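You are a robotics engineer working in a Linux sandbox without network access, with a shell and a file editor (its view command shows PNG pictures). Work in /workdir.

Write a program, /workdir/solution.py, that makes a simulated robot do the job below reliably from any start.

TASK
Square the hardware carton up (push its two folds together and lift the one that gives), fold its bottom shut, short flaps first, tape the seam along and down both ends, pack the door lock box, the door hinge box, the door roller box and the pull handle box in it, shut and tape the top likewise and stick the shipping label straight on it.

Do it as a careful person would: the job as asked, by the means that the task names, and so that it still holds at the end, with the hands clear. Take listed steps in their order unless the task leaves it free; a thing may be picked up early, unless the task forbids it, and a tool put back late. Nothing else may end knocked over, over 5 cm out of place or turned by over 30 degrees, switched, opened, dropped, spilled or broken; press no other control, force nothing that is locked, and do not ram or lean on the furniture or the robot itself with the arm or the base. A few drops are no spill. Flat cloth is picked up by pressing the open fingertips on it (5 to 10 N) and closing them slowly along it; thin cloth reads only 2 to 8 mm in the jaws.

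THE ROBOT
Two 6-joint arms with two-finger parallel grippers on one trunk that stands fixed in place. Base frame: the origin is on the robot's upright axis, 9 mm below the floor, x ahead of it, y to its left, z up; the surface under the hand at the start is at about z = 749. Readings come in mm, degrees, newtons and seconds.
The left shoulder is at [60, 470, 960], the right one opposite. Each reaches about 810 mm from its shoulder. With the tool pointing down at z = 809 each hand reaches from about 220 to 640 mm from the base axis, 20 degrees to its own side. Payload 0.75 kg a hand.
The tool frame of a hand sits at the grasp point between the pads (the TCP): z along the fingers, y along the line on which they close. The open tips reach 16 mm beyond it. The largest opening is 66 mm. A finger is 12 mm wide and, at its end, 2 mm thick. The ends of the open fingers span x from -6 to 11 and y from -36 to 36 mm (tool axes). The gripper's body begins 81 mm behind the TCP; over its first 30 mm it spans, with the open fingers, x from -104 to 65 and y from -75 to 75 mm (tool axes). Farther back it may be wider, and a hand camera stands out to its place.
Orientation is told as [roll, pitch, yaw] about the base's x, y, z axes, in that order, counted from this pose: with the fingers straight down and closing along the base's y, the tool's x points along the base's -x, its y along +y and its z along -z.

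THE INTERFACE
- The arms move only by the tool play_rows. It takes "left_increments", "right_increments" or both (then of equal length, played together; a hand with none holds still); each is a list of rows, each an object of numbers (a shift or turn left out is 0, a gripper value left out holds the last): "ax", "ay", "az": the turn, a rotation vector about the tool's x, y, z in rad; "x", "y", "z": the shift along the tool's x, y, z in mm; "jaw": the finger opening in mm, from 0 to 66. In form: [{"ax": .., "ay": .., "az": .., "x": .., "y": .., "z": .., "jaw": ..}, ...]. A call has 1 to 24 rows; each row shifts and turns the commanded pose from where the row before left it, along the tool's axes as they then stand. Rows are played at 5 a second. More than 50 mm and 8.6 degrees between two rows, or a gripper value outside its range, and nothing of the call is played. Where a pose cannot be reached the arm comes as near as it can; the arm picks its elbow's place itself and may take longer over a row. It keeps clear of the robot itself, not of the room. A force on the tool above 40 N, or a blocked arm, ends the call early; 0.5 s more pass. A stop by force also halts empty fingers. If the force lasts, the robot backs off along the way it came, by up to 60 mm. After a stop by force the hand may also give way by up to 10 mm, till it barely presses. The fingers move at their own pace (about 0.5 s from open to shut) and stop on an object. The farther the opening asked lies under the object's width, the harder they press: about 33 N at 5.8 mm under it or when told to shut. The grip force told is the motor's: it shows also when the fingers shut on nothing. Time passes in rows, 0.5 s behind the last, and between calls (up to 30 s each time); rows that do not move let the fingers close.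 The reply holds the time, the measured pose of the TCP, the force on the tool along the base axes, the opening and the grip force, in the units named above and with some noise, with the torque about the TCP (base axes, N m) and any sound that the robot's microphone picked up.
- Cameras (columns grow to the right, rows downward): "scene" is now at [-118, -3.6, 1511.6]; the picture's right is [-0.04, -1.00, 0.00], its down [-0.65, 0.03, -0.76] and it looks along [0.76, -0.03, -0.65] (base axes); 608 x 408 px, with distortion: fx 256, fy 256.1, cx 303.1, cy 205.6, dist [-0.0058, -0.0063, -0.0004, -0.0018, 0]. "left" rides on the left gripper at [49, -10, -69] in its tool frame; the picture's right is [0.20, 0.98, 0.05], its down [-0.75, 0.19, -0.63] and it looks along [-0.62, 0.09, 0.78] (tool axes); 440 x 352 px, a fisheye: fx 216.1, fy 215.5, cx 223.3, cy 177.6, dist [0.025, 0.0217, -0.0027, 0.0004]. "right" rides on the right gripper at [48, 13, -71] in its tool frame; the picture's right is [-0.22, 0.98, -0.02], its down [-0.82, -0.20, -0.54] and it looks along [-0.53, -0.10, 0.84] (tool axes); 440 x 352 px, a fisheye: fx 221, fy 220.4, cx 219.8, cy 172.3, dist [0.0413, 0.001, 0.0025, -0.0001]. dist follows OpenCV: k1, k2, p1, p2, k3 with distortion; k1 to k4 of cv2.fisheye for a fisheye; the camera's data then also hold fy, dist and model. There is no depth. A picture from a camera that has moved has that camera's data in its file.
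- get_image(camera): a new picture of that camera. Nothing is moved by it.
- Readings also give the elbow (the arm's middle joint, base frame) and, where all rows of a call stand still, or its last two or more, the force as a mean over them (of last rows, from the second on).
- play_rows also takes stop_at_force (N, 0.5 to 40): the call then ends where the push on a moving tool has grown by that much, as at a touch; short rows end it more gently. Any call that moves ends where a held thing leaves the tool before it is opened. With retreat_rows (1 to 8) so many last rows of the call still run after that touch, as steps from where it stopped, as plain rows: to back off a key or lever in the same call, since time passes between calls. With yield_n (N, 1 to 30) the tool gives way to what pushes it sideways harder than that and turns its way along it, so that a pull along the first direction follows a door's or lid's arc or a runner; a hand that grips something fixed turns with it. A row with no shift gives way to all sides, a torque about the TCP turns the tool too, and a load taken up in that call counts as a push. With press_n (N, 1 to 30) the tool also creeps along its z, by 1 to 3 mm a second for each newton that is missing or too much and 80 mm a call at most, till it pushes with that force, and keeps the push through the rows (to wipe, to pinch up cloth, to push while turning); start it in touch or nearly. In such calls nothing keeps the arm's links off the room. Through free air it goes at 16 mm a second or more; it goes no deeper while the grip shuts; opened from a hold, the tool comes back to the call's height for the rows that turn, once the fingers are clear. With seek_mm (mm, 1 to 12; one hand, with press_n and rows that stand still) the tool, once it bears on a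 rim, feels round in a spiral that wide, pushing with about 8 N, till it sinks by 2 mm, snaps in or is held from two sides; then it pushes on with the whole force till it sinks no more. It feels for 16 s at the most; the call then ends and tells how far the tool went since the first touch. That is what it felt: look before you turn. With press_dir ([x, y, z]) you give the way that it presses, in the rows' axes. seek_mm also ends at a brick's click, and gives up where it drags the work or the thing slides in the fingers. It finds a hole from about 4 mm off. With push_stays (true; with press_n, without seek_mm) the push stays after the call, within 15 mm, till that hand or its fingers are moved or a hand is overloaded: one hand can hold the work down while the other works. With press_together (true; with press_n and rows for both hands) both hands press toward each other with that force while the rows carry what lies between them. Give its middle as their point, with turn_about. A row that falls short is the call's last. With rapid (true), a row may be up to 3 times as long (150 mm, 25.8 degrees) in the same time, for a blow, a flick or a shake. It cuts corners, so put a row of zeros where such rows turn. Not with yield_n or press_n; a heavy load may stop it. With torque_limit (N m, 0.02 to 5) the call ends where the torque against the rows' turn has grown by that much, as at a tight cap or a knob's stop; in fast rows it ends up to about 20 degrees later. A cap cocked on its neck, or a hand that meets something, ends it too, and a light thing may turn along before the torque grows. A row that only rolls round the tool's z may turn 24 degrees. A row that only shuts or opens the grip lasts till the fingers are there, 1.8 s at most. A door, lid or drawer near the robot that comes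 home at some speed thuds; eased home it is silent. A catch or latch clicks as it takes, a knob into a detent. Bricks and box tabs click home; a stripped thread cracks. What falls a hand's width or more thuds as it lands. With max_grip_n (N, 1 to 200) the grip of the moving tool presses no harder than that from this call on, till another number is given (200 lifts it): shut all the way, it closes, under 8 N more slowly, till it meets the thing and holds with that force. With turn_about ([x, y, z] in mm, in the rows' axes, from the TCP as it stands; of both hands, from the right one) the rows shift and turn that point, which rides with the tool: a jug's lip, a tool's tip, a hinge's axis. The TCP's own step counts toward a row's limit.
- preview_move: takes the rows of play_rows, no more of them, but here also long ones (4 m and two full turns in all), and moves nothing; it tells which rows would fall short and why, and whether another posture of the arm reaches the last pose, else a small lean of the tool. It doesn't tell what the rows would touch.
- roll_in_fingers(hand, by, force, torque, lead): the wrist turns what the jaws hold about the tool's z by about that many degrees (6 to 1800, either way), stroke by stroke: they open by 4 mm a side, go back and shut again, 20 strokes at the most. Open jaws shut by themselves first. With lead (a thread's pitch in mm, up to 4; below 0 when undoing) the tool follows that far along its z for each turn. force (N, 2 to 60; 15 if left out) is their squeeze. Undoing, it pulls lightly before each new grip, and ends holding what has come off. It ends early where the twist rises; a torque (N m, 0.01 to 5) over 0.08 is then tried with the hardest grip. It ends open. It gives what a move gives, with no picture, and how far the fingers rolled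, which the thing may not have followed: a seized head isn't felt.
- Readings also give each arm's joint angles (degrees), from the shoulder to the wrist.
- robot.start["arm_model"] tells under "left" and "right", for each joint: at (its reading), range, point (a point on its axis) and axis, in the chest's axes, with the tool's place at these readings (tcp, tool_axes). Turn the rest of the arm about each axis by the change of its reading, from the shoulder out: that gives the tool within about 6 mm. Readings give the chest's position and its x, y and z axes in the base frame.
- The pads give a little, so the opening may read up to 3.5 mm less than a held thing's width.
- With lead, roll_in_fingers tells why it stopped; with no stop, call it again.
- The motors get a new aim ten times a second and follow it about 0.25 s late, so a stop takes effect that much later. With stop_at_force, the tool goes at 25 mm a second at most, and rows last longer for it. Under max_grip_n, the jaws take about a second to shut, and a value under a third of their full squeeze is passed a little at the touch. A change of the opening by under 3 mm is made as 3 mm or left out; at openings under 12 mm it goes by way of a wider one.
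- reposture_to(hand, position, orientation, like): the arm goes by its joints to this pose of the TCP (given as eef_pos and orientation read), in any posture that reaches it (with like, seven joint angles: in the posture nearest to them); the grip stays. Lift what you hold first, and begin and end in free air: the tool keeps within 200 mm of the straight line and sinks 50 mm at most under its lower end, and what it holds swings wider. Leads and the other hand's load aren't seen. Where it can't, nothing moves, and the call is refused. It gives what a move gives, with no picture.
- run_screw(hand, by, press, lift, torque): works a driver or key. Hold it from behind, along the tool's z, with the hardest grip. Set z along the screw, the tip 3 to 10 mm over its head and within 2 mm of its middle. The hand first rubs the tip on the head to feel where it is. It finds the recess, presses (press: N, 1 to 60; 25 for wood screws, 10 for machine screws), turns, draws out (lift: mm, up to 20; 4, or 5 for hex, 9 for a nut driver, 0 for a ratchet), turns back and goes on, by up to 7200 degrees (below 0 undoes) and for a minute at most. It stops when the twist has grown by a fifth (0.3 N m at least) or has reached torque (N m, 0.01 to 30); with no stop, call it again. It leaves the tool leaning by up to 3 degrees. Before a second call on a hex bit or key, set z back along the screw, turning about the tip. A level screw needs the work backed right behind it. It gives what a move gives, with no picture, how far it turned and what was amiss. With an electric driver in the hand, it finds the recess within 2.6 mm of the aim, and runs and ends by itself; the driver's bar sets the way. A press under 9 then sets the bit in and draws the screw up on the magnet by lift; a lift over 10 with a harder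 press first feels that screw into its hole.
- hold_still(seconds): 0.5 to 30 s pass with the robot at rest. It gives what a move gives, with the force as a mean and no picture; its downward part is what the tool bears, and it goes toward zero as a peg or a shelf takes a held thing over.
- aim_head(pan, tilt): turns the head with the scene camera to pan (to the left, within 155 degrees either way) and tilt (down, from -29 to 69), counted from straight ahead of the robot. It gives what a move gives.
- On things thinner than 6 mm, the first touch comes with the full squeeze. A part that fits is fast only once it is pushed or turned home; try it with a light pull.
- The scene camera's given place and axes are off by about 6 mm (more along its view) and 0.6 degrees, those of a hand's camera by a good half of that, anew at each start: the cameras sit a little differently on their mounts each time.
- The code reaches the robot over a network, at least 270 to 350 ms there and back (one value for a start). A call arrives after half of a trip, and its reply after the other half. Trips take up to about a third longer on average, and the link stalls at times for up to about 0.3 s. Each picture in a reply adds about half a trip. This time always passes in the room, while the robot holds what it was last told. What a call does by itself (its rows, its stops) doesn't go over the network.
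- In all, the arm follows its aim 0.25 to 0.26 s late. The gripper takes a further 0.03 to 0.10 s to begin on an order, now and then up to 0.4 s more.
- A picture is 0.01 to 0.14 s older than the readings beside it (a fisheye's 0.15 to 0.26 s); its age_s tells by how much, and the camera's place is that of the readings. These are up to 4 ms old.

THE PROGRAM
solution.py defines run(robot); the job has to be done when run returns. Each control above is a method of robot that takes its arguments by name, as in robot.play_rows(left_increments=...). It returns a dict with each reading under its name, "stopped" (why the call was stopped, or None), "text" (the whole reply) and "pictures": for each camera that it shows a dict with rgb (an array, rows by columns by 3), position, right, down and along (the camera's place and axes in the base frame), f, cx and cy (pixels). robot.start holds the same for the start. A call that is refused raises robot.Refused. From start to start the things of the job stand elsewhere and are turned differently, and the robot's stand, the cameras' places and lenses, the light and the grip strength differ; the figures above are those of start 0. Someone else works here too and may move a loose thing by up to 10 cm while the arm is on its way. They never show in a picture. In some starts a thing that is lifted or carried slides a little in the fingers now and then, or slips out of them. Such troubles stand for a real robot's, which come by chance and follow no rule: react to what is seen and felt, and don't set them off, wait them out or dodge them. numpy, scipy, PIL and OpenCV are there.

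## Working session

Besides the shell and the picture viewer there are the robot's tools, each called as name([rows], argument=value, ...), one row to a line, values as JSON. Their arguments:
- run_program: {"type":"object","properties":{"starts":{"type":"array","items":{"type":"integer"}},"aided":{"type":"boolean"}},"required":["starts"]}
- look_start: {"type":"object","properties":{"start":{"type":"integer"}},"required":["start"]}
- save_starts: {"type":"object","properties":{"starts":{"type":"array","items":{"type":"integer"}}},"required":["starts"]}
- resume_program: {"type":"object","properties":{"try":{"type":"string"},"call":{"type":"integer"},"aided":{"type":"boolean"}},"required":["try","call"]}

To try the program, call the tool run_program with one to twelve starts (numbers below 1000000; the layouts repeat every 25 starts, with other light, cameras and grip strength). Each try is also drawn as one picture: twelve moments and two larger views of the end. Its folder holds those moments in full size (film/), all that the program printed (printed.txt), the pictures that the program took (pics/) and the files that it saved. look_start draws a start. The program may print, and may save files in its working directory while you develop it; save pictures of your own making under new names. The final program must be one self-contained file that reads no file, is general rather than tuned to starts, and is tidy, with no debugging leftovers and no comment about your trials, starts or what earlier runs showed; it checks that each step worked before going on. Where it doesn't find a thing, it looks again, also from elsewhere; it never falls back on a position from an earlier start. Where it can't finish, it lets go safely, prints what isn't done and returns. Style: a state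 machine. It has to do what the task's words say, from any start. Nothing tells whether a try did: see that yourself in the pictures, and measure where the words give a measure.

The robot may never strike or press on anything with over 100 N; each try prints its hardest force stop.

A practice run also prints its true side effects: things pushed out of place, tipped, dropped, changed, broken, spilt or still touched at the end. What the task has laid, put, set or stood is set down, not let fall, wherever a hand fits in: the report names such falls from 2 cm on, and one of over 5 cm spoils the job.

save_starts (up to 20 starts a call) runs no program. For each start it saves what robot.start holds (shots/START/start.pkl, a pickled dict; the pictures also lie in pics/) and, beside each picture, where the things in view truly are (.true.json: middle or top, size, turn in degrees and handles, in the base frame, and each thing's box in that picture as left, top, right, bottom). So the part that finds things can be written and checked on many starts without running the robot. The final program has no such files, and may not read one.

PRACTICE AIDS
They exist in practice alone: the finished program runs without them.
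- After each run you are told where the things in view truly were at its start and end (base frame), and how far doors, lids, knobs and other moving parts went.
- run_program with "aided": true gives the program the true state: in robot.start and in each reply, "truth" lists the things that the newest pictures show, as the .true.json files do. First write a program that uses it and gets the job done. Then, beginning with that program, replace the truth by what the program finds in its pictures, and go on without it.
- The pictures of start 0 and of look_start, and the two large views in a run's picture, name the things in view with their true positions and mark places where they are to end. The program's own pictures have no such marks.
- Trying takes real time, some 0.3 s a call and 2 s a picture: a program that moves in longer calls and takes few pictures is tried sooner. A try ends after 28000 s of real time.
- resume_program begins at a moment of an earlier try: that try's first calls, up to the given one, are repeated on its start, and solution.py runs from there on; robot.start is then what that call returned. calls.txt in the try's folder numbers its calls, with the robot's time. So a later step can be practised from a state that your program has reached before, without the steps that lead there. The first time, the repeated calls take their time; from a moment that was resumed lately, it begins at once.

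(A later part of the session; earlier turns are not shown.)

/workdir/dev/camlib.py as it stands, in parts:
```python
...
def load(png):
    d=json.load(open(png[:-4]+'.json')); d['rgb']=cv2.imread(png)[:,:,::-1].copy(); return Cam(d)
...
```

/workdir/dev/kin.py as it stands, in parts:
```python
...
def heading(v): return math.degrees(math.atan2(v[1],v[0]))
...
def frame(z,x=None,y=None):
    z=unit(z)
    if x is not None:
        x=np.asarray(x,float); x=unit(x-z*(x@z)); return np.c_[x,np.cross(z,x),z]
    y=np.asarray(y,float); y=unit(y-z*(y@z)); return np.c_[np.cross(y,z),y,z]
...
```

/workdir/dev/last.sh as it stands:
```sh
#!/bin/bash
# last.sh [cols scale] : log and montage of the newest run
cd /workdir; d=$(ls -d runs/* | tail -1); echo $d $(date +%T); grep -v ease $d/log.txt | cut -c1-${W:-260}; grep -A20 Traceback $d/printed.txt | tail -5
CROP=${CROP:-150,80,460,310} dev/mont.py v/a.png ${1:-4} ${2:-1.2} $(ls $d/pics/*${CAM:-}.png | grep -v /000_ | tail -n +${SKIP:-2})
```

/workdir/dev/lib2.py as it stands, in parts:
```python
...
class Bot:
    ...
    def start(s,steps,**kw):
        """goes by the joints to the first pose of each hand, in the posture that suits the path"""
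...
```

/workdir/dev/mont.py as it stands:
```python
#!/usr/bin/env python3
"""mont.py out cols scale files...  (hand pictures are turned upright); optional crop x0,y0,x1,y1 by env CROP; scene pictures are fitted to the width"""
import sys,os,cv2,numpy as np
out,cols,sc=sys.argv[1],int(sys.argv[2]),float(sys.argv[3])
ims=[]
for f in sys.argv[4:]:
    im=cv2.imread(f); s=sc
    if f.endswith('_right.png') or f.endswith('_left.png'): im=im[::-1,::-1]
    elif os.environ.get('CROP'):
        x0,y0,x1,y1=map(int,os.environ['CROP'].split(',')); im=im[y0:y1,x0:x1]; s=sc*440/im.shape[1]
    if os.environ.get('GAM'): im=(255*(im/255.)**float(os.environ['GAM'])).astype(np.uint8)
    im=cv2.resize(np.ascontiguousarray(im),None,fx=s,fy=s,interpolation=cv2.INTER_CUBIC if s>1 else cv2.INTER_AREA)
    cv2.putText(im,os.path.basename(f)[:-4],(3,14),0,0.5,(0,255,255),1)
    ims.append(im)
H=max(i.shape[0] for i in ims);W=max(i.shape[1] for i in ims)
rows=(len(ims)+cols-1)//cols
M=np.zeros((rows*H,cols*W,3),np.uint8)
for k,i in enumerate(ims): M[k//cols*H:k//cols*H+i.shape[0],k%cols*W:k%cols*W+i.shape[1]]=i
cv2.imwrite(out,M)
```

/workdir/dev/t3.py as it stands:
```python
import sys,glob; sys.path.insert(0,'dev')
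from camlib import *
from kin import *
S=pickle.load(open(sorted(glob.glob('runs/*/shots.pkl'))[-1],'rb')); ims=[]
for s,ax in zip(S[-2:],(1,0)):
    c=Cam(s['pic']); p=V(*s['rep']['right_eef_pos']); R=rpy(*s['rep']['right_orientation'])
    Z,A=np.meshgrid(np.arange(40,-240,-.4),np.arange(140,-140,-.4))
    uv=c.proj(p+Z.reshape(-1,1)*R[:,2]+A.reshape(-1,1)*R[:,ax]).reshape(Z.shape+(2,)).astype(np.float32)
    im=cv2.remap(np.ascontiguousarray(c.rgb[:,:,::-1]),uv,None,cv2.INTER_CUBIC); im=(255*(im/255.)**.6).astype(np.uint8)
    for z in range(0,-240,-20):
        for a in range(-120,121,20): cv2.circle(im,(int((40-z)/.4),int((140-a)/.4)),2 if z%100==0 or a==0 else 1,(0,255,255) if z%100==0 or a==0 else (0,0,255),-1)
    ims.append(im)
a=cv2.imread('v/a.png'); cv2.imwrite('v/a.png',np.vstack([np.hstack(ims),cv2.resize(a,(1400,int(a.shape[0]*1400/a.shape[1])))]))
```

resume_program(try="048_start7", call=15, aided=true)

```text
start 7: the program ran to its end; ended at 117 s after 26 calls; force stops 0; side effects: none; picture: runs/055_start7/film.png
truly, at the start (base frame, mm): hardware carton middle [399.0, 17.0, 751.0], turned -87.0 degrees; door lock box middle [693.0, 240.0, 769.0], turned 177.0 degrees; hardware carton inside top [354.0, 15.0, 828.0], turned -87.0 degrees; door hinge box middle [576.0, 241.0, 765.0], turned 81.0 degrees; door roller box middle [345.0, 280.0, 770.0], turned -104.0 degrees; pull handle box middle [482.0, 303.0, 764.0], turned 116.0 degrees; shipping label middle [639.0, -331.0, 825.0], turned -88.0 degrees; hardware carton back bottom flap middle [317.0, -136.0, 760.0], turned to 0.0 degrees (shut 90.0, open 0.0); hardware carton front bottom flap middle [310.0, 13.0, 751.0], turned to 0.0 degrees (shut 90.0, open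 0.0); hardware carton left bottom flap middle [312.0, 44.0, 758.0], turned to 0.0 degrees (shut 90.0, open 0.0); hardware carton left wall middle [397.0, 48.0, 758.0], turned to 2.0 degrees (shut 90.0, open 0.0); hardware carton back wall middle [406.0, -132.0, 760.0], turned to 178.0 degrees (shut 90.0, open 0.0); hardware carton left top flap middle [482.0, 52.0, 758.0], turned to 0.0 degrees (shut 90.0, open 0.0); hardware carton back top flap middle [494.0, -128.0, 760.0], turned to 0.0 degrees (shut 90.0, open 0.0); hardware carton front top flap middle [487.0, 22.0, 751.0], turned to 0.0 degrees (shut 90.0, open 0.0)
truly, at the end (base frame, mm): hardware carton middle [323.0, 29.0, 876.0], turned -100.0 degrees; door lock box middle [693.0, 240.0, 769.0], turned 177.0 degrees; door hinge box middle [576.0, 241.0, 765.0], turned 81.0 degrees; door roller box middle [345.0, 280.0, 770.0], turned -104.0 degrees; pull handle box middle [482.0, 303.0, 764.0], turned 116.0 degrees; shipping label middle [639.0, -331.0, 825.0], turned -88.0 degrees; hardware carton front bottom flap middle [325.0, 29.0, 965.0], turned to 2.0 degrees (shut 90.0, open 0.0); hardware carton left bottom flap middle [418.0, 126.0, 961.0], turned to 0.2 degrees (shut 90.0, open 0.0); hardware carton left wall middle [418.0, 126.0, 876.0], turned to 93.7 degrees (shut 90.0, open 0.0); hardware carton back bottom flap middle [475.0, 12.0, 965.0], turned to 2.3 degrees (shut 90.0, open 0.0); hardware carton right bottom flap middle [381.0, -85.0, 961.0], turned to 0.0 degrees (shut 90.0, open 0.0); hardware carton left top flap middle [418.0, 126.0, 791.0], turned to 0.0 degrees (shut 90.0, open 0.0); hardware carton back wall middle [476.0, 12.0, 876.0], turned to 86.3 degrees (shut 90.0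, open 0.0); hardware carton right wall middle [381.0, -85.0, 876.0], turned to 93.7 degrees (shut 90.0, open 0.0)
truly, parts that move: hardware carton back bottom flap turns from 90 (shut) to 0 (open) degrees: 0 at the start, -31.3 to 18 on the way, 2.3 at the end; hardware carton front bottom flap turns from 90 (shut) to 0 (open) degrees: 0 at the start, -29.4 to 11.5 on the way, 2 at the end; hardware carton left bottom flap turns from 90 (shut) to 0 (open) degrees: 0 at the start, 0 to 0.2 on the way, 0.2 at the end; hardware carton left wall turns from 90 (shut) to 0 (open) degrees: 2 at the start, 2 to 94.5 on the way, 93.7 at the end; hardware carton back wall turns from 90 (shut) to 0 (open) degrees: 178 at the start, 85.6 to 178 on the way, 86.3 at the end; hardware carton left top flap turns from 90 (shut) to 0 (open) degrees: 0 at the start, 0 to 0 on the way, 0 at the end; hardware carton back top flap turns from 90 (shut) to 0 (open) degrees: 0 at the start, -0.7 to 0.4 on the way, -0 at the end; hardware carton front top flap turns from 90 (shut) to 0 (open) degrees: 0 at the start, 0 to 1.5 on the way, 1.3 at the end
```

```bash
cd /workdir && SKIP=1 CROP=0,0,608,408 dev/last.sh 3 1.0; sed -i 's/S\[:2\]/S[-2:]/' dev/t3.py; python3 dev/t3.py
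```

```text
runs/055_start7 00:33:37

 #19  |l 312,32,994 e3,0,1 P-2,-1,-1 g0.0 |r 480,10,997 e-8,7,3 P2,-1,-2 g0.0   C [395.  43. 876.] y-83 bb=-15 fb=-16 ft=1 lw=74 rw=74   C [394.  42. 876.] y-82 bb=-4 fb=-5 ft=1 lw=74 rw=74
 #22  |l 297,35,988 e10,2,5 P-1,-3,-5 g0.0 |r 498,12,989 e-11,10,6 P2,-1,-4 g0.0   C [395.  50. 876.] y-80 bb=-31 fb=-28 ft=1 lw=71 rw=71   C [394.  44. 876.] y-80 bb=-15 fb=-13 ft=1 lw=74 rw=74 [pic25s]
 #28  |l 314,33,993 e2,2,-2 P1,1,1 g0.0 |r 478,6,993 e-1,2,-2 P-2,0,1 g0.0   C [399.  18. 878.] y-98 bb=13 fb=1 ft=1 lw=94 rw=94   C [398.  17. 876.] y-97 bb=2 fb=-5 ft=1 lw=94 rw=94
 #31  |l 324,30,992 e-3,0,-3 P2,1,0 g0.0 |r 466,3,992 e2,-2,-2 P-1,1,-1 g0.0   C [397.  14. 878.] y-101 bb=18 fb=11 ft=1 lw=94 rw=94   C [399.  16. 876.] y-100 bb=2 fb=2 ft=1 lw=94 rw=94
 #34 right far |l 266,34,1065 e0,1,-1 P0,0,0 g0.0 |r 523,4,1050 e-1,1,-16 P0,0,0 g0.0
 #37  |r 297,96,1227 e67,56,27 P-53,-91,311 g50.6 STOP row 3 (right hand): the arm was blocked; the commanded pose is now the measured one [pic38s]
 #40 right lim[5] |r 310,102,1246 e80,62,46 P-86,-159,292 g50.6 STOP row 3 (right hand): the arm was blocked; the commanded pose is now the measured one [pic41s]
```

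View /workdir/v/a.png

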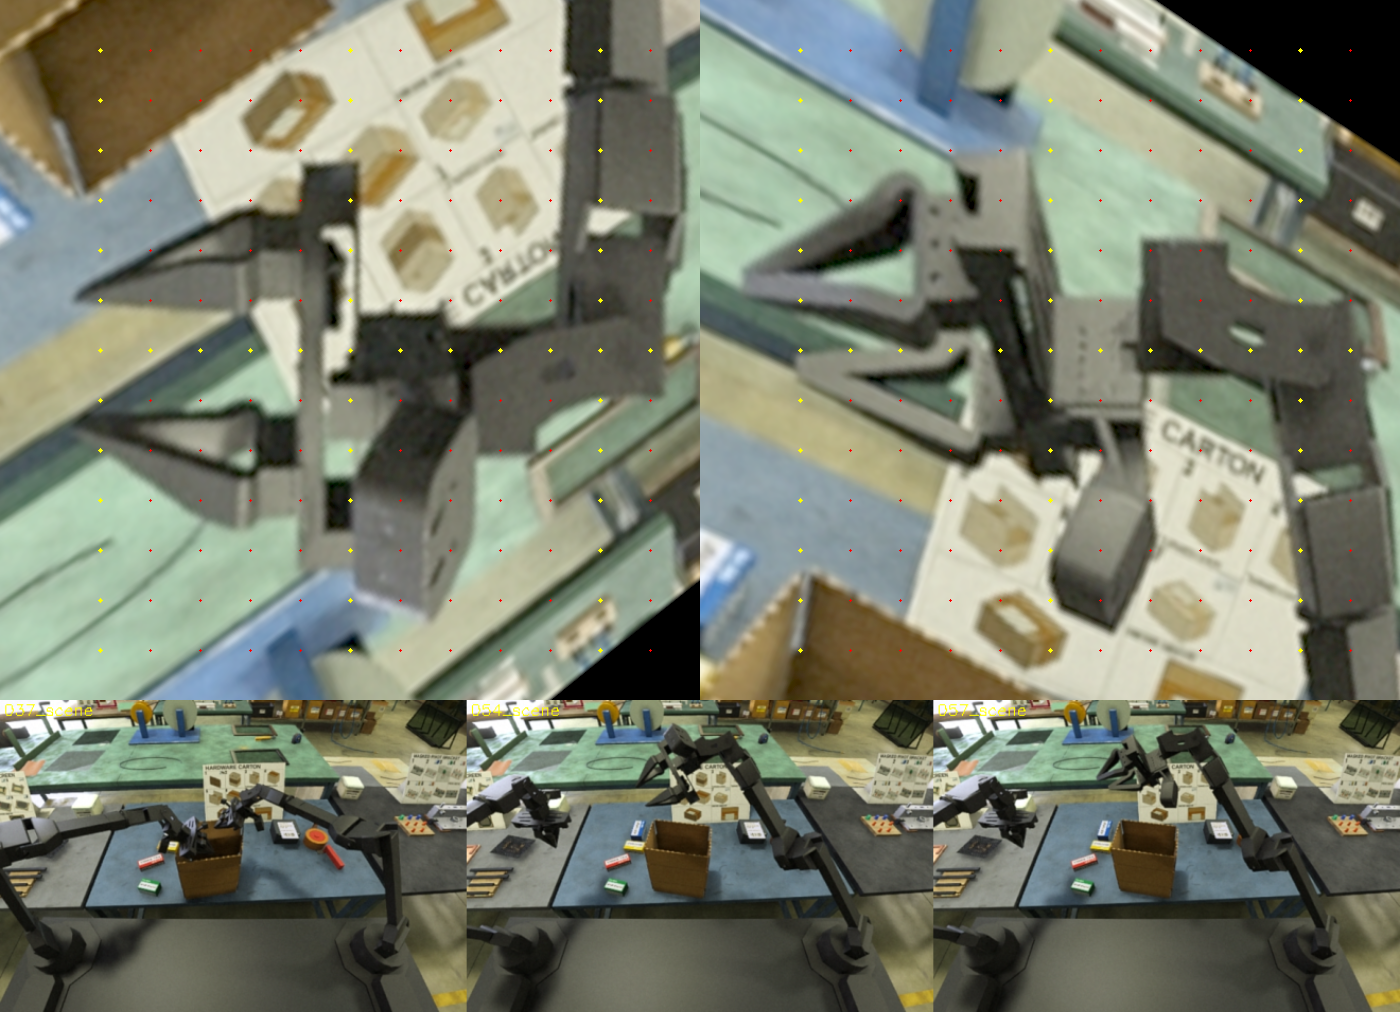

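```bash
cd /workdir && cat dev/lay.py | head -30; python3 dev/lay.py; python3 - <<'E'
import json,glob
for s in range(20):
    T={t['name']:t for f in glob.glob(f'shots/{s}/pics/*.true.json') for t in json.load(open(f))['things']}
    print(s,[ 'x'.join(str(int(v)) for v in t['size']) for n,t in sorted(T.items()) if n.endswith('box') or n in('shipping label','label feeder','red tape gun')])
E
```

```text
import sys,glob,math; sys.path.insert(0,'dev')
from camlib import *
ims=[]
for s in range(20):
    T={}
    for f in glob.glob(f'shots/{s}/pics/*.true.json'):
        for t in json.load(open(f))['things']: T[t['name']]=t
    z=[t['foot_top_z'][0] for k,t in T.items() if k.endswith(' box')][0]
    c=load(f'shots/{s}/pics/000_scene.png'); k=3.3
    YY,XX=np.meshgrid(np.arange(560,-680,-k),np.arange(880,140,-k))
    uv=c.proj(np.c_[XX.ravel(),YY.ravel(),np.full(XX.size,z+10)]).reshape(XX.shape+(2,)).astype(np.float32)
    im=cv2.remap(np.ascontiguousarray(c.rgb[:,:,::-1]),uv,None,cv2.INTER_LINEAR); im=(255*(im/255.)**.7).astype(np.uint8)
    px=lambda p:(int((560-p[1])/k),int((880-p[0])/k))
    if 'label feeder' not in T and 'shipping label' in T:
        t=T['shipping label']; a=math.radians(t['yaw']+90); T['label feeder']=dict(centre=np.array(t['centre'])+[26*math.cos(a),26*math.sin(a),0],size=[120,118,75],yaw=t['yaw'])
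    for n,t in T.items():
        if n.endswith(' box') or n=='label feeder': cv2.polylines(im,[np.array([px(p) for p in corners(t)[[0,2,6,4]]])],True,(255,255,255),1)
    for x in range(200,900,100):
        for y in range(-600,600,100): cv2.circle(im,px((x,y)),2 if (y==0 or x==500) else 1,(0,255,255),-1)
    cv2.putText(im,str(s),(3,14),0,.5,(0,255,255),1); ims.append(im)
cv2.imwrite('v/b.png',np.vstack([np.hstack(ims[i:i+4]) for i in range(0,20,4)]))
0 ['86x50x30', '112x52x36', '74x46x38', '120x118x75', '104x42x28', '76x114x0']
1 ['92x54x32', '120x56x39', '80x49x41', '120x118x75', '112x45x30', '76x114x0']
2 ['93x54x32', '121x56x39', '80x50x41', '120x118x75', '112x45x30', '76x114x0']
3 ['80x46x28', '104x48x33', '69x43x35', '120x118x75', '96x39x26', '307x125x58', '76x114x0']
4 ['89x52x31', '116x54x37', '77x48x39', '120x118x75', '108x43x29', '76x114x0']
5 ['85x49x30', '110x51x35', '73x45x37', '120x118x75', '102x41x28', '307x125x58', '76x114x0']
6 ['90x52x31', '117x54x38', '77x48x40', '109x44x29', '76x114x0']
7 ['91x53x32', '118x55x38', '78x49x40', '110x44x30', '76x114x0']
8 ['82x48x29', '107x50x34', '71x44x36', '120x118x75', '99x40x27', '76x114x0']
9 ['91x53x32', '118x55x38', '78x49x40', '120x118x75', '110x44x30', '76x114x0']
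10 ['80x46x28', '104x48x33', '69x43x35', '120x118x75', '97x39x26', '76x114x0']
11 ['83x48x29', '108x50x35', '71x44x37', '120x118x75', '100x40x27', '76x114x0']
12 ['81x47x28', '106x49x34', '70x43x36', '120x118x75', '98x40x26', '307x125x58', '76x114x0']
13 ['83x48x29', '108x50x35', '71x44x37', '120x118x75', '100x41x27', '76x114x0']
14 ['91x53x32', '119x55x38', '78x49x40', '110x45x30', '76x114x0']
15 ['86x50x30', '112x52x36', '74x46x38', '104x42x28', '307x125x58', '76x114x0']
16 ['93x54x32', '121x56x39', '80x50x41', '120x118x75', '112x45x30', '76x114x0']
17 ['84x49x29', '110x51x35', '73x45x37', '120x118x75', '102x41x27', '76x114x0']
18 ['81x47x28', '105x49x34', '70x43x36', '120x118x75', '98x40x26', '76x114x0']
19 ['84x49x29', '109x51x35', '72x45x37', '101x41x27', '76x114x0']
```

View /workdir/v/b.png

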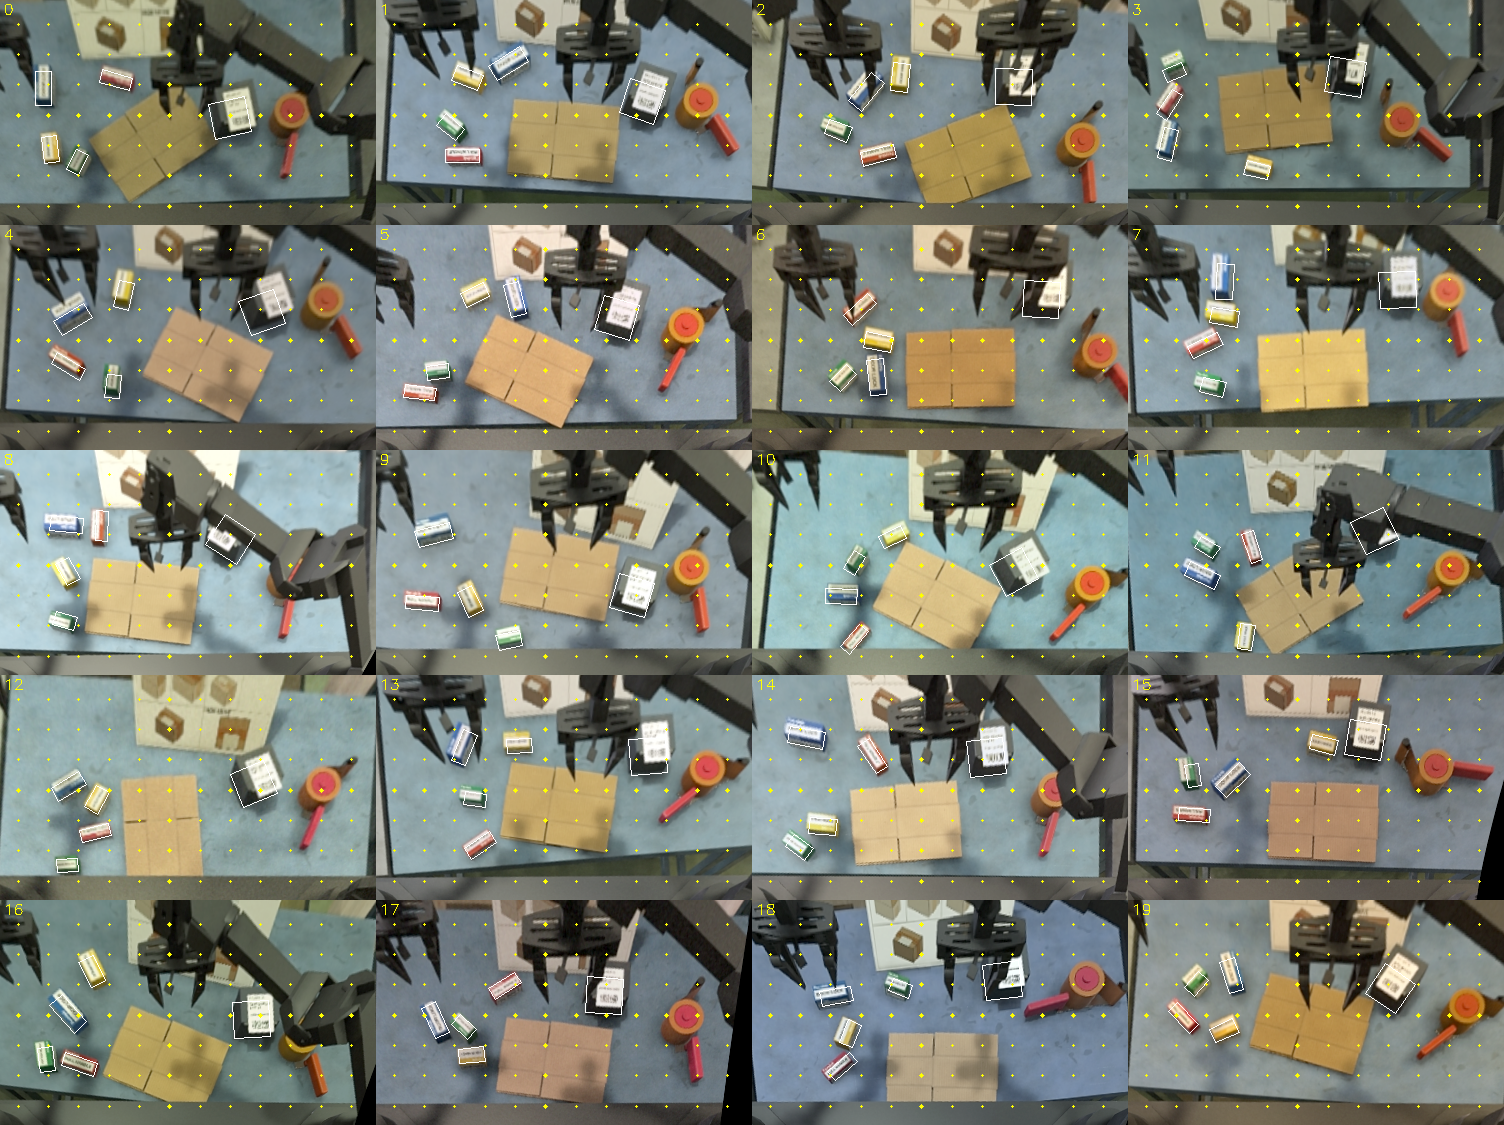

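```bash
mkdir -p /workdir/src && cd /workdir/src && cat > a_geometry.py <<'E'
"""Squares up a carton, tapes its bottom, packs four boxes, tapes the top and labels it.

The robot first calibrates its joints and cameras from its own pictures. Things are then found by fitting their
outlines to the pictures, and a state machine (class Job) does the work step by step, checking each step.
Units are mm, degrees and newtons, in the base frame.
"""
import itertools
import math
from collections import namedtuple

import cv2
import numpy as np
from scipy.spatial.distance import cdist
from scipy.spatial.transform import Rotation

LEFT, RIGHT, SCENE = "left", "right", "scene"
HANDS = (LEFT, RIGHT)


# ---------------------------------------------------------------------------------------------------- geometry

def vec(*values):
    return np.array(values, float)


UP = vec(0, 0, 1)
TOOL_DOWN = np.diag([-1.0, 1.0, -1.0])


def cos(angle):
    return math.cos(math.radians(angle))


def sin(angle):
    return math.sin(math.radians(angle))


def atan2(y, x):
    return math.degrees(math.atan2(y, x))


def wrap(angle, period=360):
    return (angle + period / 2) % period - period / 2


def norm(v):
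    return float(np.linalg.norm(v))


def unit(v):
    return np.asarray(v, float) / norm(v)


def level(heading):
    return vec(cos(heading), sin(heading), 0)


def heading_of(v):
    return atan2(v[1], v[0])


def about_x(angle):
    c, s = cos(angle), sin(angle)
    return np.array([[1, 0, 0], [0, c, -s], [0, s, c]])


def about_y(angle):
    c, s = cos(angle), sin(angle)
    return np.array([[c, 0, s], [0, 1, 0], [-s, 0, c]])


def about_z(angle):
    c, s = cos(angle), sin(angle)
    return np.array([[c, -s, 0], [s, c, 0], [0, 0, 1]])


def from_rotvec(degrees):
    return cv2.Rodrigues(np.radians(degrees))[0]


def to_rotvec(R):
    return Rotation.from_matrix(R).as_rotvec(degrees=True)


def pointing(heading, pitch, roll=0):
    """Tool axes for fingers that point along `heading`, `pitch` below level. At roll 0 the camera is underneath."""
    return about_z(heading) @ about_y(pitch - 90) @ TOOL_DOWN @ about_z(roll)


class Aim(namedtuple("Aim", "p R jaw force speed rows", defaults=(None, None, None, 1))):
    """A pose for the tool, with the opening and the force that the hand is to exert there."""

    def shifted(self, shift, **changes):
        return self._replace(p=self.p + shift, **{"force": None, "speed": None, "rows": 1, **changes})

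    def but(self, **changes):
        return self._replace(**changes)


def blend(a, b, t):
    return a[0] + (b[0] - a[0]) * t, a[1] @ from_rotvec(to_rotvec(a[1].T @ b[1]) * t)


class Spot(namedtuple("Spot", "p yaw")):
    """An upright frame: a point and a heading."""

    @property
    def x(self):
        return level(self.yaw)

    @property
    def y(self):
        return level(self.yaw + 90)

    def at(self, x, y, z):
        return self.world(vec(x, y, z))

    def world(self, points):
        return self.p + np.asarray(points, float) @ about_z(self.yaw).T

    def local(self, points):
        return (points - self.p) @ about_z(self.yaw)

    def apart(self, other, radius=100):
        """How far a thing of this radius moves, at most, between the two spots."""
        return norm(self.p - other.p) + radius * abs(math.radians(wrap(self.yaw - other.yaw, 180)))


class Block(namedtuple("Block", "spot length width height")):
    """An obstacle that stands on its spot."""

    def distance(self, points):
        local = self.spot.local(points)
        beyond = np.c_[abs(local[:, :2]), local[:, 2]] - (self.length / 2, self.width / 2, self.height)
        return np.linalg.norm(np.maximum(beyond, 0), axis=1) + np.minimum(beyond.max(1), 0)

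    def footprint(self, step=20):
        sides = (np.linspace(-size / 2, size / 2, int(size / step) + 2) for size in (self.length, self.width))
        return self.spot.world([(x, y, 0) for x, y in itertools.product(*sides)])


def clearance(points, blocks):
    return min((block.distance(points).min() for block in blocks), default=math.inf)

E
cat > b_arm.py <<'E'

# -------------------------------------------------------------------------------------------------------- arms

ELBOW = vec(59.55, 0, 300)
FOREARM, WRIST_TO_TCP, TIP = 300.0, 199.75, 16.0
JOINT_LOW = vec(-175, -104, 24, -175, -105, -175)
JOINT_HIGH = vec(175, 70, 170, 175, 126, 175)
STIFFNESS = np.radians([43, 265, 227, 78, 37, 10.4])    # N m per degree
SAG = vec(0, 0.1, 0.11, 0.45, 0.22, 0)                  # degrees per N m of the arm's own weight
LAG = vec(0.24, 0.58, 0.5, 0.18, 0.15, 0.32)            # degrees by which friction holds a joint back
OPEN = 66


def hand_points(pose, jaw=OPEN):
    """Points on the outside of the fingers, the gripper's rail, its cameras and the wrist."""
    fingers = [(x * wide, y * (jaw / 2 + thick), z) for x in (-1, 1) for y in (-1, 1)
               for wide, thick, z in ((6, 2, 16), (14, 15, -20), (24, 29, -55))]
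    rail = itertools.product((-20, 20), (-75, -38, 0, 38, 75), (-81, -103))
    housing = itertools.product((-104, -65), (-22, 22), (-102, -140))
    rest = [(65, -22, -80), (65, 22, -80), (30, 0, -140), (30, 0, -200), (-30, 0, -200), (0, 35, -200), (0, -35, -200)]
    return pose[0] + np.array([*fingers, *rail, *housing, *rest]) @ pose[1].T


def tip_at(point, R, jaw=0, force=None, **more):
    """The aim that puts the middle of the fingertips at a point."""
    return Aim(point - TIP * R[:, 2], R, jaw, force, **more)


def pad_at(point, R, facing, jaw, force=None, **more):
    """The aim that puts the tip of the pad which looks along `facing` at a point."""
    return tip_at(point + np.sign(R[:, 1] @ facing) * jaw / 2 * R[:, 1], R, jaw, force, **more)


class Arm:
    """One arm: its kinematics, the errors of its joint readings, and what it was last told."""

    def __init__(self, name):
        self.name = name
        self.side = 1 if name == LEFT else -1
        self.shoulder = vec(60, 470 * self.side, 960)
        self.offsets, self.shift = np.zeros(6), np.zeros(3)
        self.load = None                # weight of the held thing and its centre in the tool frame
        self.jaw = OPEN
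        self.q = self.sent = self.wrench = self.trend = None

    def links(self, q):
        waist = about_z(q[0])
        upper = waist @ about_y(q[1])
        fore = upper @ about_y(q[2])
        rolled = fore @ about_z(q[3])
        bent = rolled @ about_y(q[4])
        elbow = self.shoulder + upper @ ELBOW
        return waist, upper, fore, rolled, bent, bent @ about_z(q[5]), elbow, elbow + FOREARM * fore[:, 2]

    def forward(self, q):
        *_, tool, _, wrist = self.links(q)
        return wrist + WRIST_TO_TCP * tool[:, 2], tool

    def inverse(self, p, R):
        wrist = p - WRIST_TO_TCP * R[:, 2] - self.shoulder
        upper, crook = norm(ELBOW), atan2(ELBOW[0], ELBOW[2])
        cos_bend = (wrist @ wrist - upper ** 2 - FOREARM ** 2) / (2 * upper * FOREARM)
        if abs(cos_bend) > 0.998:
            return []
        bend = math.degrees(math.acos(cos_bend))
        lean = atan2(norm(wrist[:2]), wrist[2]) - atan2(FOREARM * sin(bend), upper + FOREARM * cos_bend)
        arm = vec(heading_of(wrist), lean - crook, bend + crook)
        M = (about_z(arm[0]) @ about_y(lean + bend)).T @ R
        roll, pitch, twist = heading_of(M[:, 2]), atan2(norm(M[:2, 2]), M[2, 2]), atan2(M[2, 1], -M[2, 0])
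        return [wrap(vec(*arm, roll, pitch, twist)), wrap(vec(*arm, roll + 180, -pitch, twist + 180))]

    @staticmethod
    def nearest(postures, near):
        return min((near + wrap(q - near) for q in postures), key=lambda q: abs(q - near).sum(), default=None)

    def set_offsets(self, offsets):
        """The readings are trimmed so that the joints' errors leave the tool in place at the arm's home pose."""
        home = self.shoulder + (340, 0, -60)
        self.offsets = offsets
        self.shift = home - self.forward(self.inverse(home, TOOL_DOWN)[0] + offsets)[0]

    def pose(self, q):
        """Where the tool truly is at these joint readings."""
        p, R = self.forward(q + self.offsets)
        return Aim(p + self.shift, R)

    def postures(self, pose):
        return [q - self.offsets for q in self.inverse(pose[0] - self.shift, pose[1])]

    def ease(self, aims, q):
        """The least distance, in degrees, from joint limits and from a straight wrist along a path begun at q."""
        least = math.inf
        for a, b in zip([aims[0], *aims], aims):
            count = 1 + int(max(norm(a.p - b.p) / 50, norm(a.R - b.R) / 0.3))
            for i in range(count):
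                q = self.nearest(self.postures(b if i + 1 == count else blend(a, b, (i + 1) / count)), q)
                if q is None:
                    return -99.0
                least = min(least, (q - JOINT_LOW).min(), (JOINT_HIGH - q).min(), abs(q[4]) - 6)
        return least

    def best_ease(self, aims):
        return max((self.ease(aims, q) for q in self.postures(aims[0])), default=-99.0)

    def statics(self, q):
        """The tool's Jacobian (per m and radian), and the torques of the arm's own weight."""
        waist, upper, fore, rolled, bent, tool, elbow, wrist = self.links(q)
        axes = np.array([UP, waist[:, 1], waist[:, 1], fore[:, 2], rolled[:, 1], tool[:, 2]])
        pivots = np.array([self.shoulder, self.shoulder, elbow, wrist, wrist, wrist])
        masses = ((0.799, self.shoulder + upper @ (20.7, 0, 226.5)), (0.793, elbow + fore @ (0, 0, 105.7)),
                  (0.322, elbow + rolled @ (0, 6.8, 251.3)), (0.415, wrist + bent @ (-10.6, 0, 46.7)),
                  (0.846, wrist + tool @ (-18.2, 0, 110)))
        torques = np.zeros(6)
        for joints, (mass, centre) in enumerate(masses, 2):
            lever = (centre - pivots[:joints]) / 1000
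            torques[:joints] += 9.81 * mass * (axes[:joints, 1] * lever[:, 0] - axes[:joints, 0] * lever[:, 1])
        return np.r_[np.cross(axes, (wrist + WRIST_TO_TCP * tool[:, 2] - pivots) / 1000).T, axes.T], torques

    def row_to(self, q, wrench, jaw):
        """The next row. It aims beyond q by as much as the soft joints give to weight, friction and the wrench."""
        self.trend = np.clip(self.trend + (q - self.q) * 4, -1, 1)
        self.q, self.wrench = q, wrench
        if self.load:
            weight, centre = self.load
            wrench = wrench + weight * np.r_[UP, np.cross(self.pose(q).R @ centre / 1000, UP)]
        jacobian, torques = self.statics(q + self.offsets)
        p, R = self.forward(q - SAG * torques + LAG * self.trend + jacobian.T @ wrench / STIFFNESS)
        sent_p, sent_R = self.sent
        shift, turn = sent_R.T @ (p - sent_p), to_rotvec(sent_R.T @ R)
        shift, turn = shift / max(1, norm(shift) / 49.5), turn / max(1, norm(turn) / 8.5)
        self.sent = sent_p + sent_R @ shift, sent_R @ from_rotvec(turn)
        row = dict(zip(("x", "y", "z", "ax", "ay", "az"), np.r_[shift, np.radians(turn)].tolist()))
        if jaw is not None:
            self.jaw = row["jaw"] = float(jaw)
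        return row

E
cat > c_camera.py <<'E'

# ----------------------------------------------------------------------------------------------------- cameras

class View:
    """A picture, with the lens and the place of its camera."""

    def __init__(self, camera, picture, arm=None, q=None):
        self.camera, self.arm, self.q = camera, arm, q
        self.rgb = np.ascontiguousarray(picture["rgb"], np.uint8)
        self.focal = vec(picture["f"], picture.get("fy", picture["f"]))
        self.centre = vec(picture["cx"], picture["cy"])
        self.lens = vec(*picture.get("dist", [0] * 5))
        self.fisheye = picture.get("model") == "fisheye"
        u, _, vt = np.linalg.svd(np.array([picture["right"], picture["down"], picture["along"]], float).T)
        self.p, self.R = self.mount = vec(*picture["position"]), u @ vt
        if arm:
            p, R = arm.forward(q)
            self.mount = R.T @ (self.p - p), R.T @ self.R

    def place(self, error):
        """Puts the camera where it truly is, given the error of its mount (a shift and a turn in its own axes)."""
        p, R = self.mount
        if self.arm:
            tool = self.arm.pose(self.q)
            p, R = tool.p + tool.R @ p, tool.R @ R
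        self.p, self.R = p + R @ error[:3], R @ from_rotvec(error[3:])

    def project(self, points):
        seen = (points - self.p) @ self.R
        across, depth = seen[..., :2], seen[..., 2:]
        if self.fisheye:
            radius = np.linalg.norm(across, axis=-1, keepdims=True) + 1e-9
            angle = np.minimum(np.arctan2(radius, depth), 1.7)
            flat = across / radius * angle * np.polyval([*self.lens[3::-1], 1], angle ** 2)
        else:
            k1, k2, p1, p2, k3 = self.lens
            flat = np.clip(across / np.maximum(depth, 1), -1.5, 1.5)
            r2 = (flat ** 2).sum(-1, keepdims=True)
            flat = flat * (np.polyval([k3, k2, k1, 1], r2) + 2 * (flat @ (p2, p1))[..., None]) + r2 * (p2, p1)
        return flat * self.focal + self.centre

    def rays(self, pixels):
        """Unit rays through these pixels, in the camera's own axes."""
        matrix = np.r_[np.c_[np.diag(self.focal), self.centre], [[0, 0, 1]]]
        undistort = cv2.fisheye.undistortPoints if self.fisheye else cv2.undistortPoints
        flat = undistort(np.asarray(pixels, float).reshape(-1, 1, 2), matrix, self.lens)[:, 0]
        rays = np.c_[flat, np.ones(len(flat))]
        return rays / np.linalg.norm(rays, axis=1, keepdims=True)


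def match_features(views):
    """Points that two pictures have in common: the numbers of both views, and the ray in each."""
    sift = cv2.SIFT_create(1800, contrastThreshold=0.015)
    features = []
    for view in views:
        points, looks = sift.detectAndCompute(cv2.cvtColor(view.rgb, cv2.COLOR_RGB2GRAY), None)
        pixels = np.array([point.pt for point in points]) - 0.25
        features.append((pixels, view.rays(pixels), np.sqrt(looks / looks.sum(1, keepdims=True))))
    matches = []
    for i, j in itertools.combinations(range(len(views)), 2):
        (pixels_i, rays_i, looks_i), (pixels_j, rays_j, looks_j) = features[i], features[j]
        unlike = 1 - looks_i @ looks_j.T
        partner = unlike.argmin(1)
        best, second = np.partition(unlike, 1, axis=1)[:, :2].T
        good = (unlike.argmin(0)[partner] == np.arange(len(partner))) & (best < 0.55 * second)
        if views[i].camera == views[j].camera:
            good &= np.linalg.norm(pixels_i - pixels_j[partner], axis=1) > 4
        if good.sum() >= 6:
            matches.append(np.c_[np.tile((i, j), (good.sum(), 1)), rays_i[good], rays_j[partner[good]]])
    matches = np.vstack(matches)
    return matches[:, 0].astype(int), matches[:, 1].astype(int), matches[:, 2:5], matches[:, 5:]


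def calibrate(views, arms, mounts):
    """Sets the joint offsets and mount errors at which rays to the same point meet. Returns how many pairs do."""
    first, second, first_rays, second_rays = match_features(views)

    def misses(errors):
        errors = errors.reshape(5, 6)
        for hand, offsets in zip(HANDS, errors):
            arms[hand].set_offsets(offsets)
        mounts.update(zip((*HANDS, SCENE), errors[2:]))
        for view in views:
            view.place(mounts[view.camera])
        p, R = np.array([view.p for view in views]), np.array([view.R for view in views])
        a, b = np.einsum("nij,nj->ni", R[first], first_rays), np.einsum("nij,nj->ni", R[second], second_rays)
        plane_a, plane_b = np.cross(p[first] - p[second], a), np.cross(p[first] - p[second], b)
        return 220 * (plane_a * b).sum(1) / np.sqrt((plane_a ** 2 + plane_b ** 2).sum(1) + 1)

    usual = vec(*[1, 0.5, 0.5, 3, 3, 3] * 2, *[3.5, 3.5, 4, 0.35, 0.35, 0.35] * 2, 6, 6, 10, 0.6, 0.6, 0.6)
    errors = np.zeros(len(usual))
    for pixels in (20, 14, 10, 7, 5, 3, 2, 1.4, 1, 0.7, 0.5, 0.5, 0.5, 0.5):
        miss = misses(errors)
        slopes = np.array([(misses(errors + 0.01 * step) - miss) / 0.01 for step in np.eye(len(usual))])
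        weighted = slopes / (pixels + miss ** 2 / pixels) ** 2
        errors = errors - np.linalg.solve(weighted @ slopes.T + np.diag(usual ** -2), weighted @ miss + errors / usual ** 2)
    return int((abs(misses(errors)) < 0.7).sum())

E
cat > e_body.py <<'E'

# ------------------------------------------------------------------------------------------------------ motion

class Setback(Exception):
    """A step did not go as planned."""


class Body:
    """The robot's arms and cameras, in true coordinates."""

    def __init__(self, robot):
        self.robot = robot
        self.readings = dict(robot.start)
        self.heard = ""
        self.arms = {hand: Arm(hand) for hand in HANDS}
        self.mounts = {camera: np.zeros(6) for camera in (*HANDS, SCENE)}
        for hand in HANDS:
            self.restart(hand)

    def call(self, control, **arguments):
        try:
            reply = getattr(self.robot, control)(**arguments)
        except self.robot.Refused as refusal:
            raise Setback(f"{control} was refused: {refusal}") from refusal
        self.readings.update(reply)
        self.heard += " ".join(line for line in reply["text"].splitlines() if "heard" in line)
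        return reply

    def joints(self, hand):
        arm = self.arms[hand]
        coarse = np.delete(self.readings[f"{hand}_joint angles"], 2) * vec(-arm.side, 1, 1, -arm.side, 1, -arm.side)
        R = Rotation.from_euler("xyz", self.readings[f"{hand}_orientation"], degrees=True).as_matrix() @ TOOL_DOWN
        fine = arm.nearest(arm.inverse(vec(*self.readings[f"{hand}_eef_pos"]), R), coarse)
        return coarse if fine is None else fine

    def restart(self, hand):
        """After a stop the robot commands the pose that it measures."""
        arm = self.arms[hand]
        arm.q = self.joints(hand)
        arm.sent, arm.wrench, arm.trend = arm.forward(arm.q), np.zeros(6), np.zeros(6)

    def pose(self, hand):
        return self.arms[hand].pose(self.joints(hand))

    def aim(self, hand):
        return self.arms[hand].pose(self.arms[hand].q)

    def tip(self, hand):
        pose = self.pose(hand)
        return pose.p + TIP * pose.R[:, 2]

    def gap(self, hand):
        return self.readings[f"{hand}_finger_gap"]

    def wait(self, seconds):
        self.call("hold_still", seconds=seconds)

    def look(self, *cameras):
        views = []
        for camera in cameras:
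            picture = self.call("get_image", camera=camera)["pictures"][camera]
            rides_on = (self.arms[camera], self.joints(camera)) if camera in HANDS else ()
            views.append(View(camera, picture, *rides_on))
            views[-1].place(self.mounts[camera])
        return views

    def play(self, tracks, **options):
        """Plays one list of (joints, wrench, opening) a hand, a row each."""
        count = max(map(len, tracks.values()))
        tracks = {hand: track + track[-1:] * (count - len(track)) for hand, track in tracks.items()}
        for first in range(0, count, 24):
            rows = {f"{hand}_increments": [self.arms[hand].row_to(*step) for step in track[first:first + 24]]
                    for hand, track in tracks.items()}
            stopped = self.call("play_rows", **rows, **options)["stopped"]
            if stopped:
                for hand in tracks:
                    self.restart(hand)
                raise Setback(stopped)

    def move(self, paths, speed=120, **options):
        """Takes each hand through its aims along straight lines, in step with the other. None waits a step."""
        tracks = {hand: [(self.arms[hand].q, self.arms[hand].wrench, None)] for hand in paths}
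        for aims in itertools.zip_longest(*paths.values()):
            legs = {hand: (self.arms[hand].pose(tracks[hand][-1][0]), aim) for hand, aim in zip(paths, aims) if aim}
            count = math.ceil(max(max(b.rows, 5 * norm(b.p - a.p) / (b.speed or speed), norm(to_rotvec(a.R.T @ b.R)) / 7.2)
                                  for a, b in legs.values()) - 0.01)
            for hand, track in tracks.items():
                if hand not in legs:
                    track += track[-1:] * count
                    continue
                arm, (a, b), wrench = self.arms[hand], legs[hand], track[-1][1]
                goal = np.zeros(6) if b.force is None else np.r_[b.force, 0, 0, 0][:6]
                for t in np.arange(1, count + 1) / count:
                    q = arm.nearest(arm.postures(blend(a, b, t)), track[-1][0])
                    if q is None:
                        raise Setback(f"the {hand} hand cannot reach {np.round(b.p)}")
                    track.append((q, wrench + (goal - wrench) * t, b.jaw))
        self.play({hand: track[1:] for hand, track in tracks.items()}, **options)

    def between(self, hand, postures):
        """Postures a row apart that lead, joint by joint, from the present one through these."""
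        arm, way = self.arms[hand], []
        for a, b in zip([arm.q, *postures], postures):
            poses = [arm.forward(q) for q in np.linspace(a, b, 7)]
            pace = max(max(norm(u[0] - v[0]) / 40, norm(to_rotvec(u[1].T @ v[1])) / 7.6) for u, v in zip(poses, poses[1:]))
            way += list(np.linspace(a, b, math.ceil(max(6 * pace, abs(b - a).max() / 12, 0.5)) + 1)[1:])
        return way

    def swing(self, ways, jaws=None):
        self.play({hand: [(q, np.zeros(6), (jaws or {}).get(hand)) for q in way] for hand, way in ways.items()})

    def route(self, hand, aims, blocks, carried):
        """A clear way to the first aim, ending in the posture that suits the aims after it."""
        arm, other = self.arms[hand], self.arms[HANDS[hand == LEFT]]
        goal = max(arm.postures(aims[0]), default=None, key=lambda q: min(arm.ease(aims, q), 9) - abs(q - arm.q).max() / 90)
        if goal is None or arm.ease(aims, goal) < -12:
            raise Setback(f"the {hand} hand cannot work at {np.round(aims[0].p)}")
        other_hand = hand_points(other.pose(other.q), other.jaw)

        def room(q):
            pose = arm.pose(q)
            points = np.vstack([hand_points(pose, max(arm.jaw, aims[0].jaw or 0)), *(pose.p + pose.R @ c for c in carried)])
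            return min(clearance(points, blocks), cdist(points, other_hand).min() - 20)

        def raised(q, lift, back):
            pose = arm.pose(q)
            return arm.nearest(arm.postures(pose.shifted(lift * UP - back * level(q[0]))), q)

        needed = min(20, room(arm.q) - 3, room(goal) - 3)
        best_room, best_way = -math.inf, None
        for lift, back in ((0, 0), (50, 10), (100, 30), (60, 100), (170, 60), (150, 150), (250, 120)):
            stops = [raised(q, lift + max(0, arm.pose(r).p[2] - arm.pose(q).p[2]) / 2, back) if lift else None
                     for q, r in ((arm.q, goal), (goal, arm.q))]
            way = self.between(hand, [np.clip(q, JOINT_LOW, JOINT_HIGH) for q in stops if q is not None] + [goal])
            least = min(map(room, way))
            if least > best_room:
                best_room, best_way = least, way
            if least >= needed:
                break
        if best_room < min(0, needed - 10):
            raise Setback(f"the {hand} hand has no clear way to {np.round(aims[0].p)}")
        return best_way

    def travel(self, paths, blocks, carried=()):
        """Takes each hand through free air to the beginning of its path. `carried` are points in the tool frame."""
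        paths = {hand: [aim for aim in aims if aim] for hand, aims in paths.items()}
        self.swing({hand: self.route(hand, aims, blocks, carried) for hand, aims in paths.items()},
                   {hand: aims[0].jaw for hand, aims in paths.items()})

E
cat > ../dev/p1.py <<'E'
for f in ('a_geometry','b_arm','c_camera','e_body'): exec(open(f'/workdir/src/{f}.py').read())
np.set_printoptions(precision=0,suppress=True)
A=Arm(LEFT); P=[((330,420,1080),-25,55,0),((300,200,1060),-45,60,20),((340,200,950),0,50,30),((420,190,930),-20,85,90),((520,260,980),-20,70,160),((560,330,950),-20,80,60),((520,400,1000),-80,50,0),((400,400,960),-60,85,-30),((450,250,1050),-30,85,-90),((430,200,960),-50,55,-150),((400,300,1150),-30,70,-40)]
Q=[A.postures((vec(*p),pointing(*o)))[0] for p,*o in P]
for a,b in zip([Q[0]]+Q,Q):
    H=np.vstack([hand_points(A.forward(q),0) for q in np.linspace(a,b,9)]); print(tuple(int(round(v)) for v in b),H.min(0),H.max(0))
E
python3 ../dev/p1.py; python3 - <<'E'
import pickle,numpy as np
S=[pickle.load(open(f'/workdir/shots/{s}/start.pkl','rb')) for s in list(range(20))+list(range(25,44))]
for h in('left','right'):
    P=np.array([s[h+'_eef_pos'] for s in S]); print(P.min(0),P.max(0))
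print(min(s['left_eef_pos'][1]-s['right_eef_pos'][1] for s in S))
E
```

```text
(-1, -37, 126, -16, 60, 29) [ 204.  365. 1063.] [ 363.  520. 1261.]
(-50, -18, 114, 3, 54, 14) [ 191.  141. 1043.] [ 375.  520. 1261.]
(-61, -1, 123, 49, 48, -62) [191. 125. 934.] [ 356.  295. 1247.]
(-39, 19, 89, 2, 67, 71) [192.  82. 914.] [ 490.  275. 1134.]
(-25, 17, 85, 2, 58, 154) [335.  88. 914.] [ 556.  347. 1178.]
(-15, 27, 73, -1, 70, 65) [376. 195. 933.] [ 623.  403. 1178.]
(7, 18, 86, -41, 78, 97) [432. 230. 933.] [ 623.  549. 1174.]
(-9, -1, 111, -4, 67, 22) [329. 331. 944.] [ 587.  549. 1174.]
(-29, 14, 74, 0, 87, -89) [329. 186. 944.] [ 541.  483. 1252.]
(-32, 4, 112, -20, 32, -118) [321. 168. 943.] [ 519.  357. 1252.]
(-26, -7, 83, -1, 84, -36) [312. 174. 943.] [ 485.  394. 1346.]
[315.5 142.5 946.4] [ 462.5  442.4 1086.7]
[ 273.9 -690.3  931.4] [ 383.5   23.4 1070.8]
239.5
```

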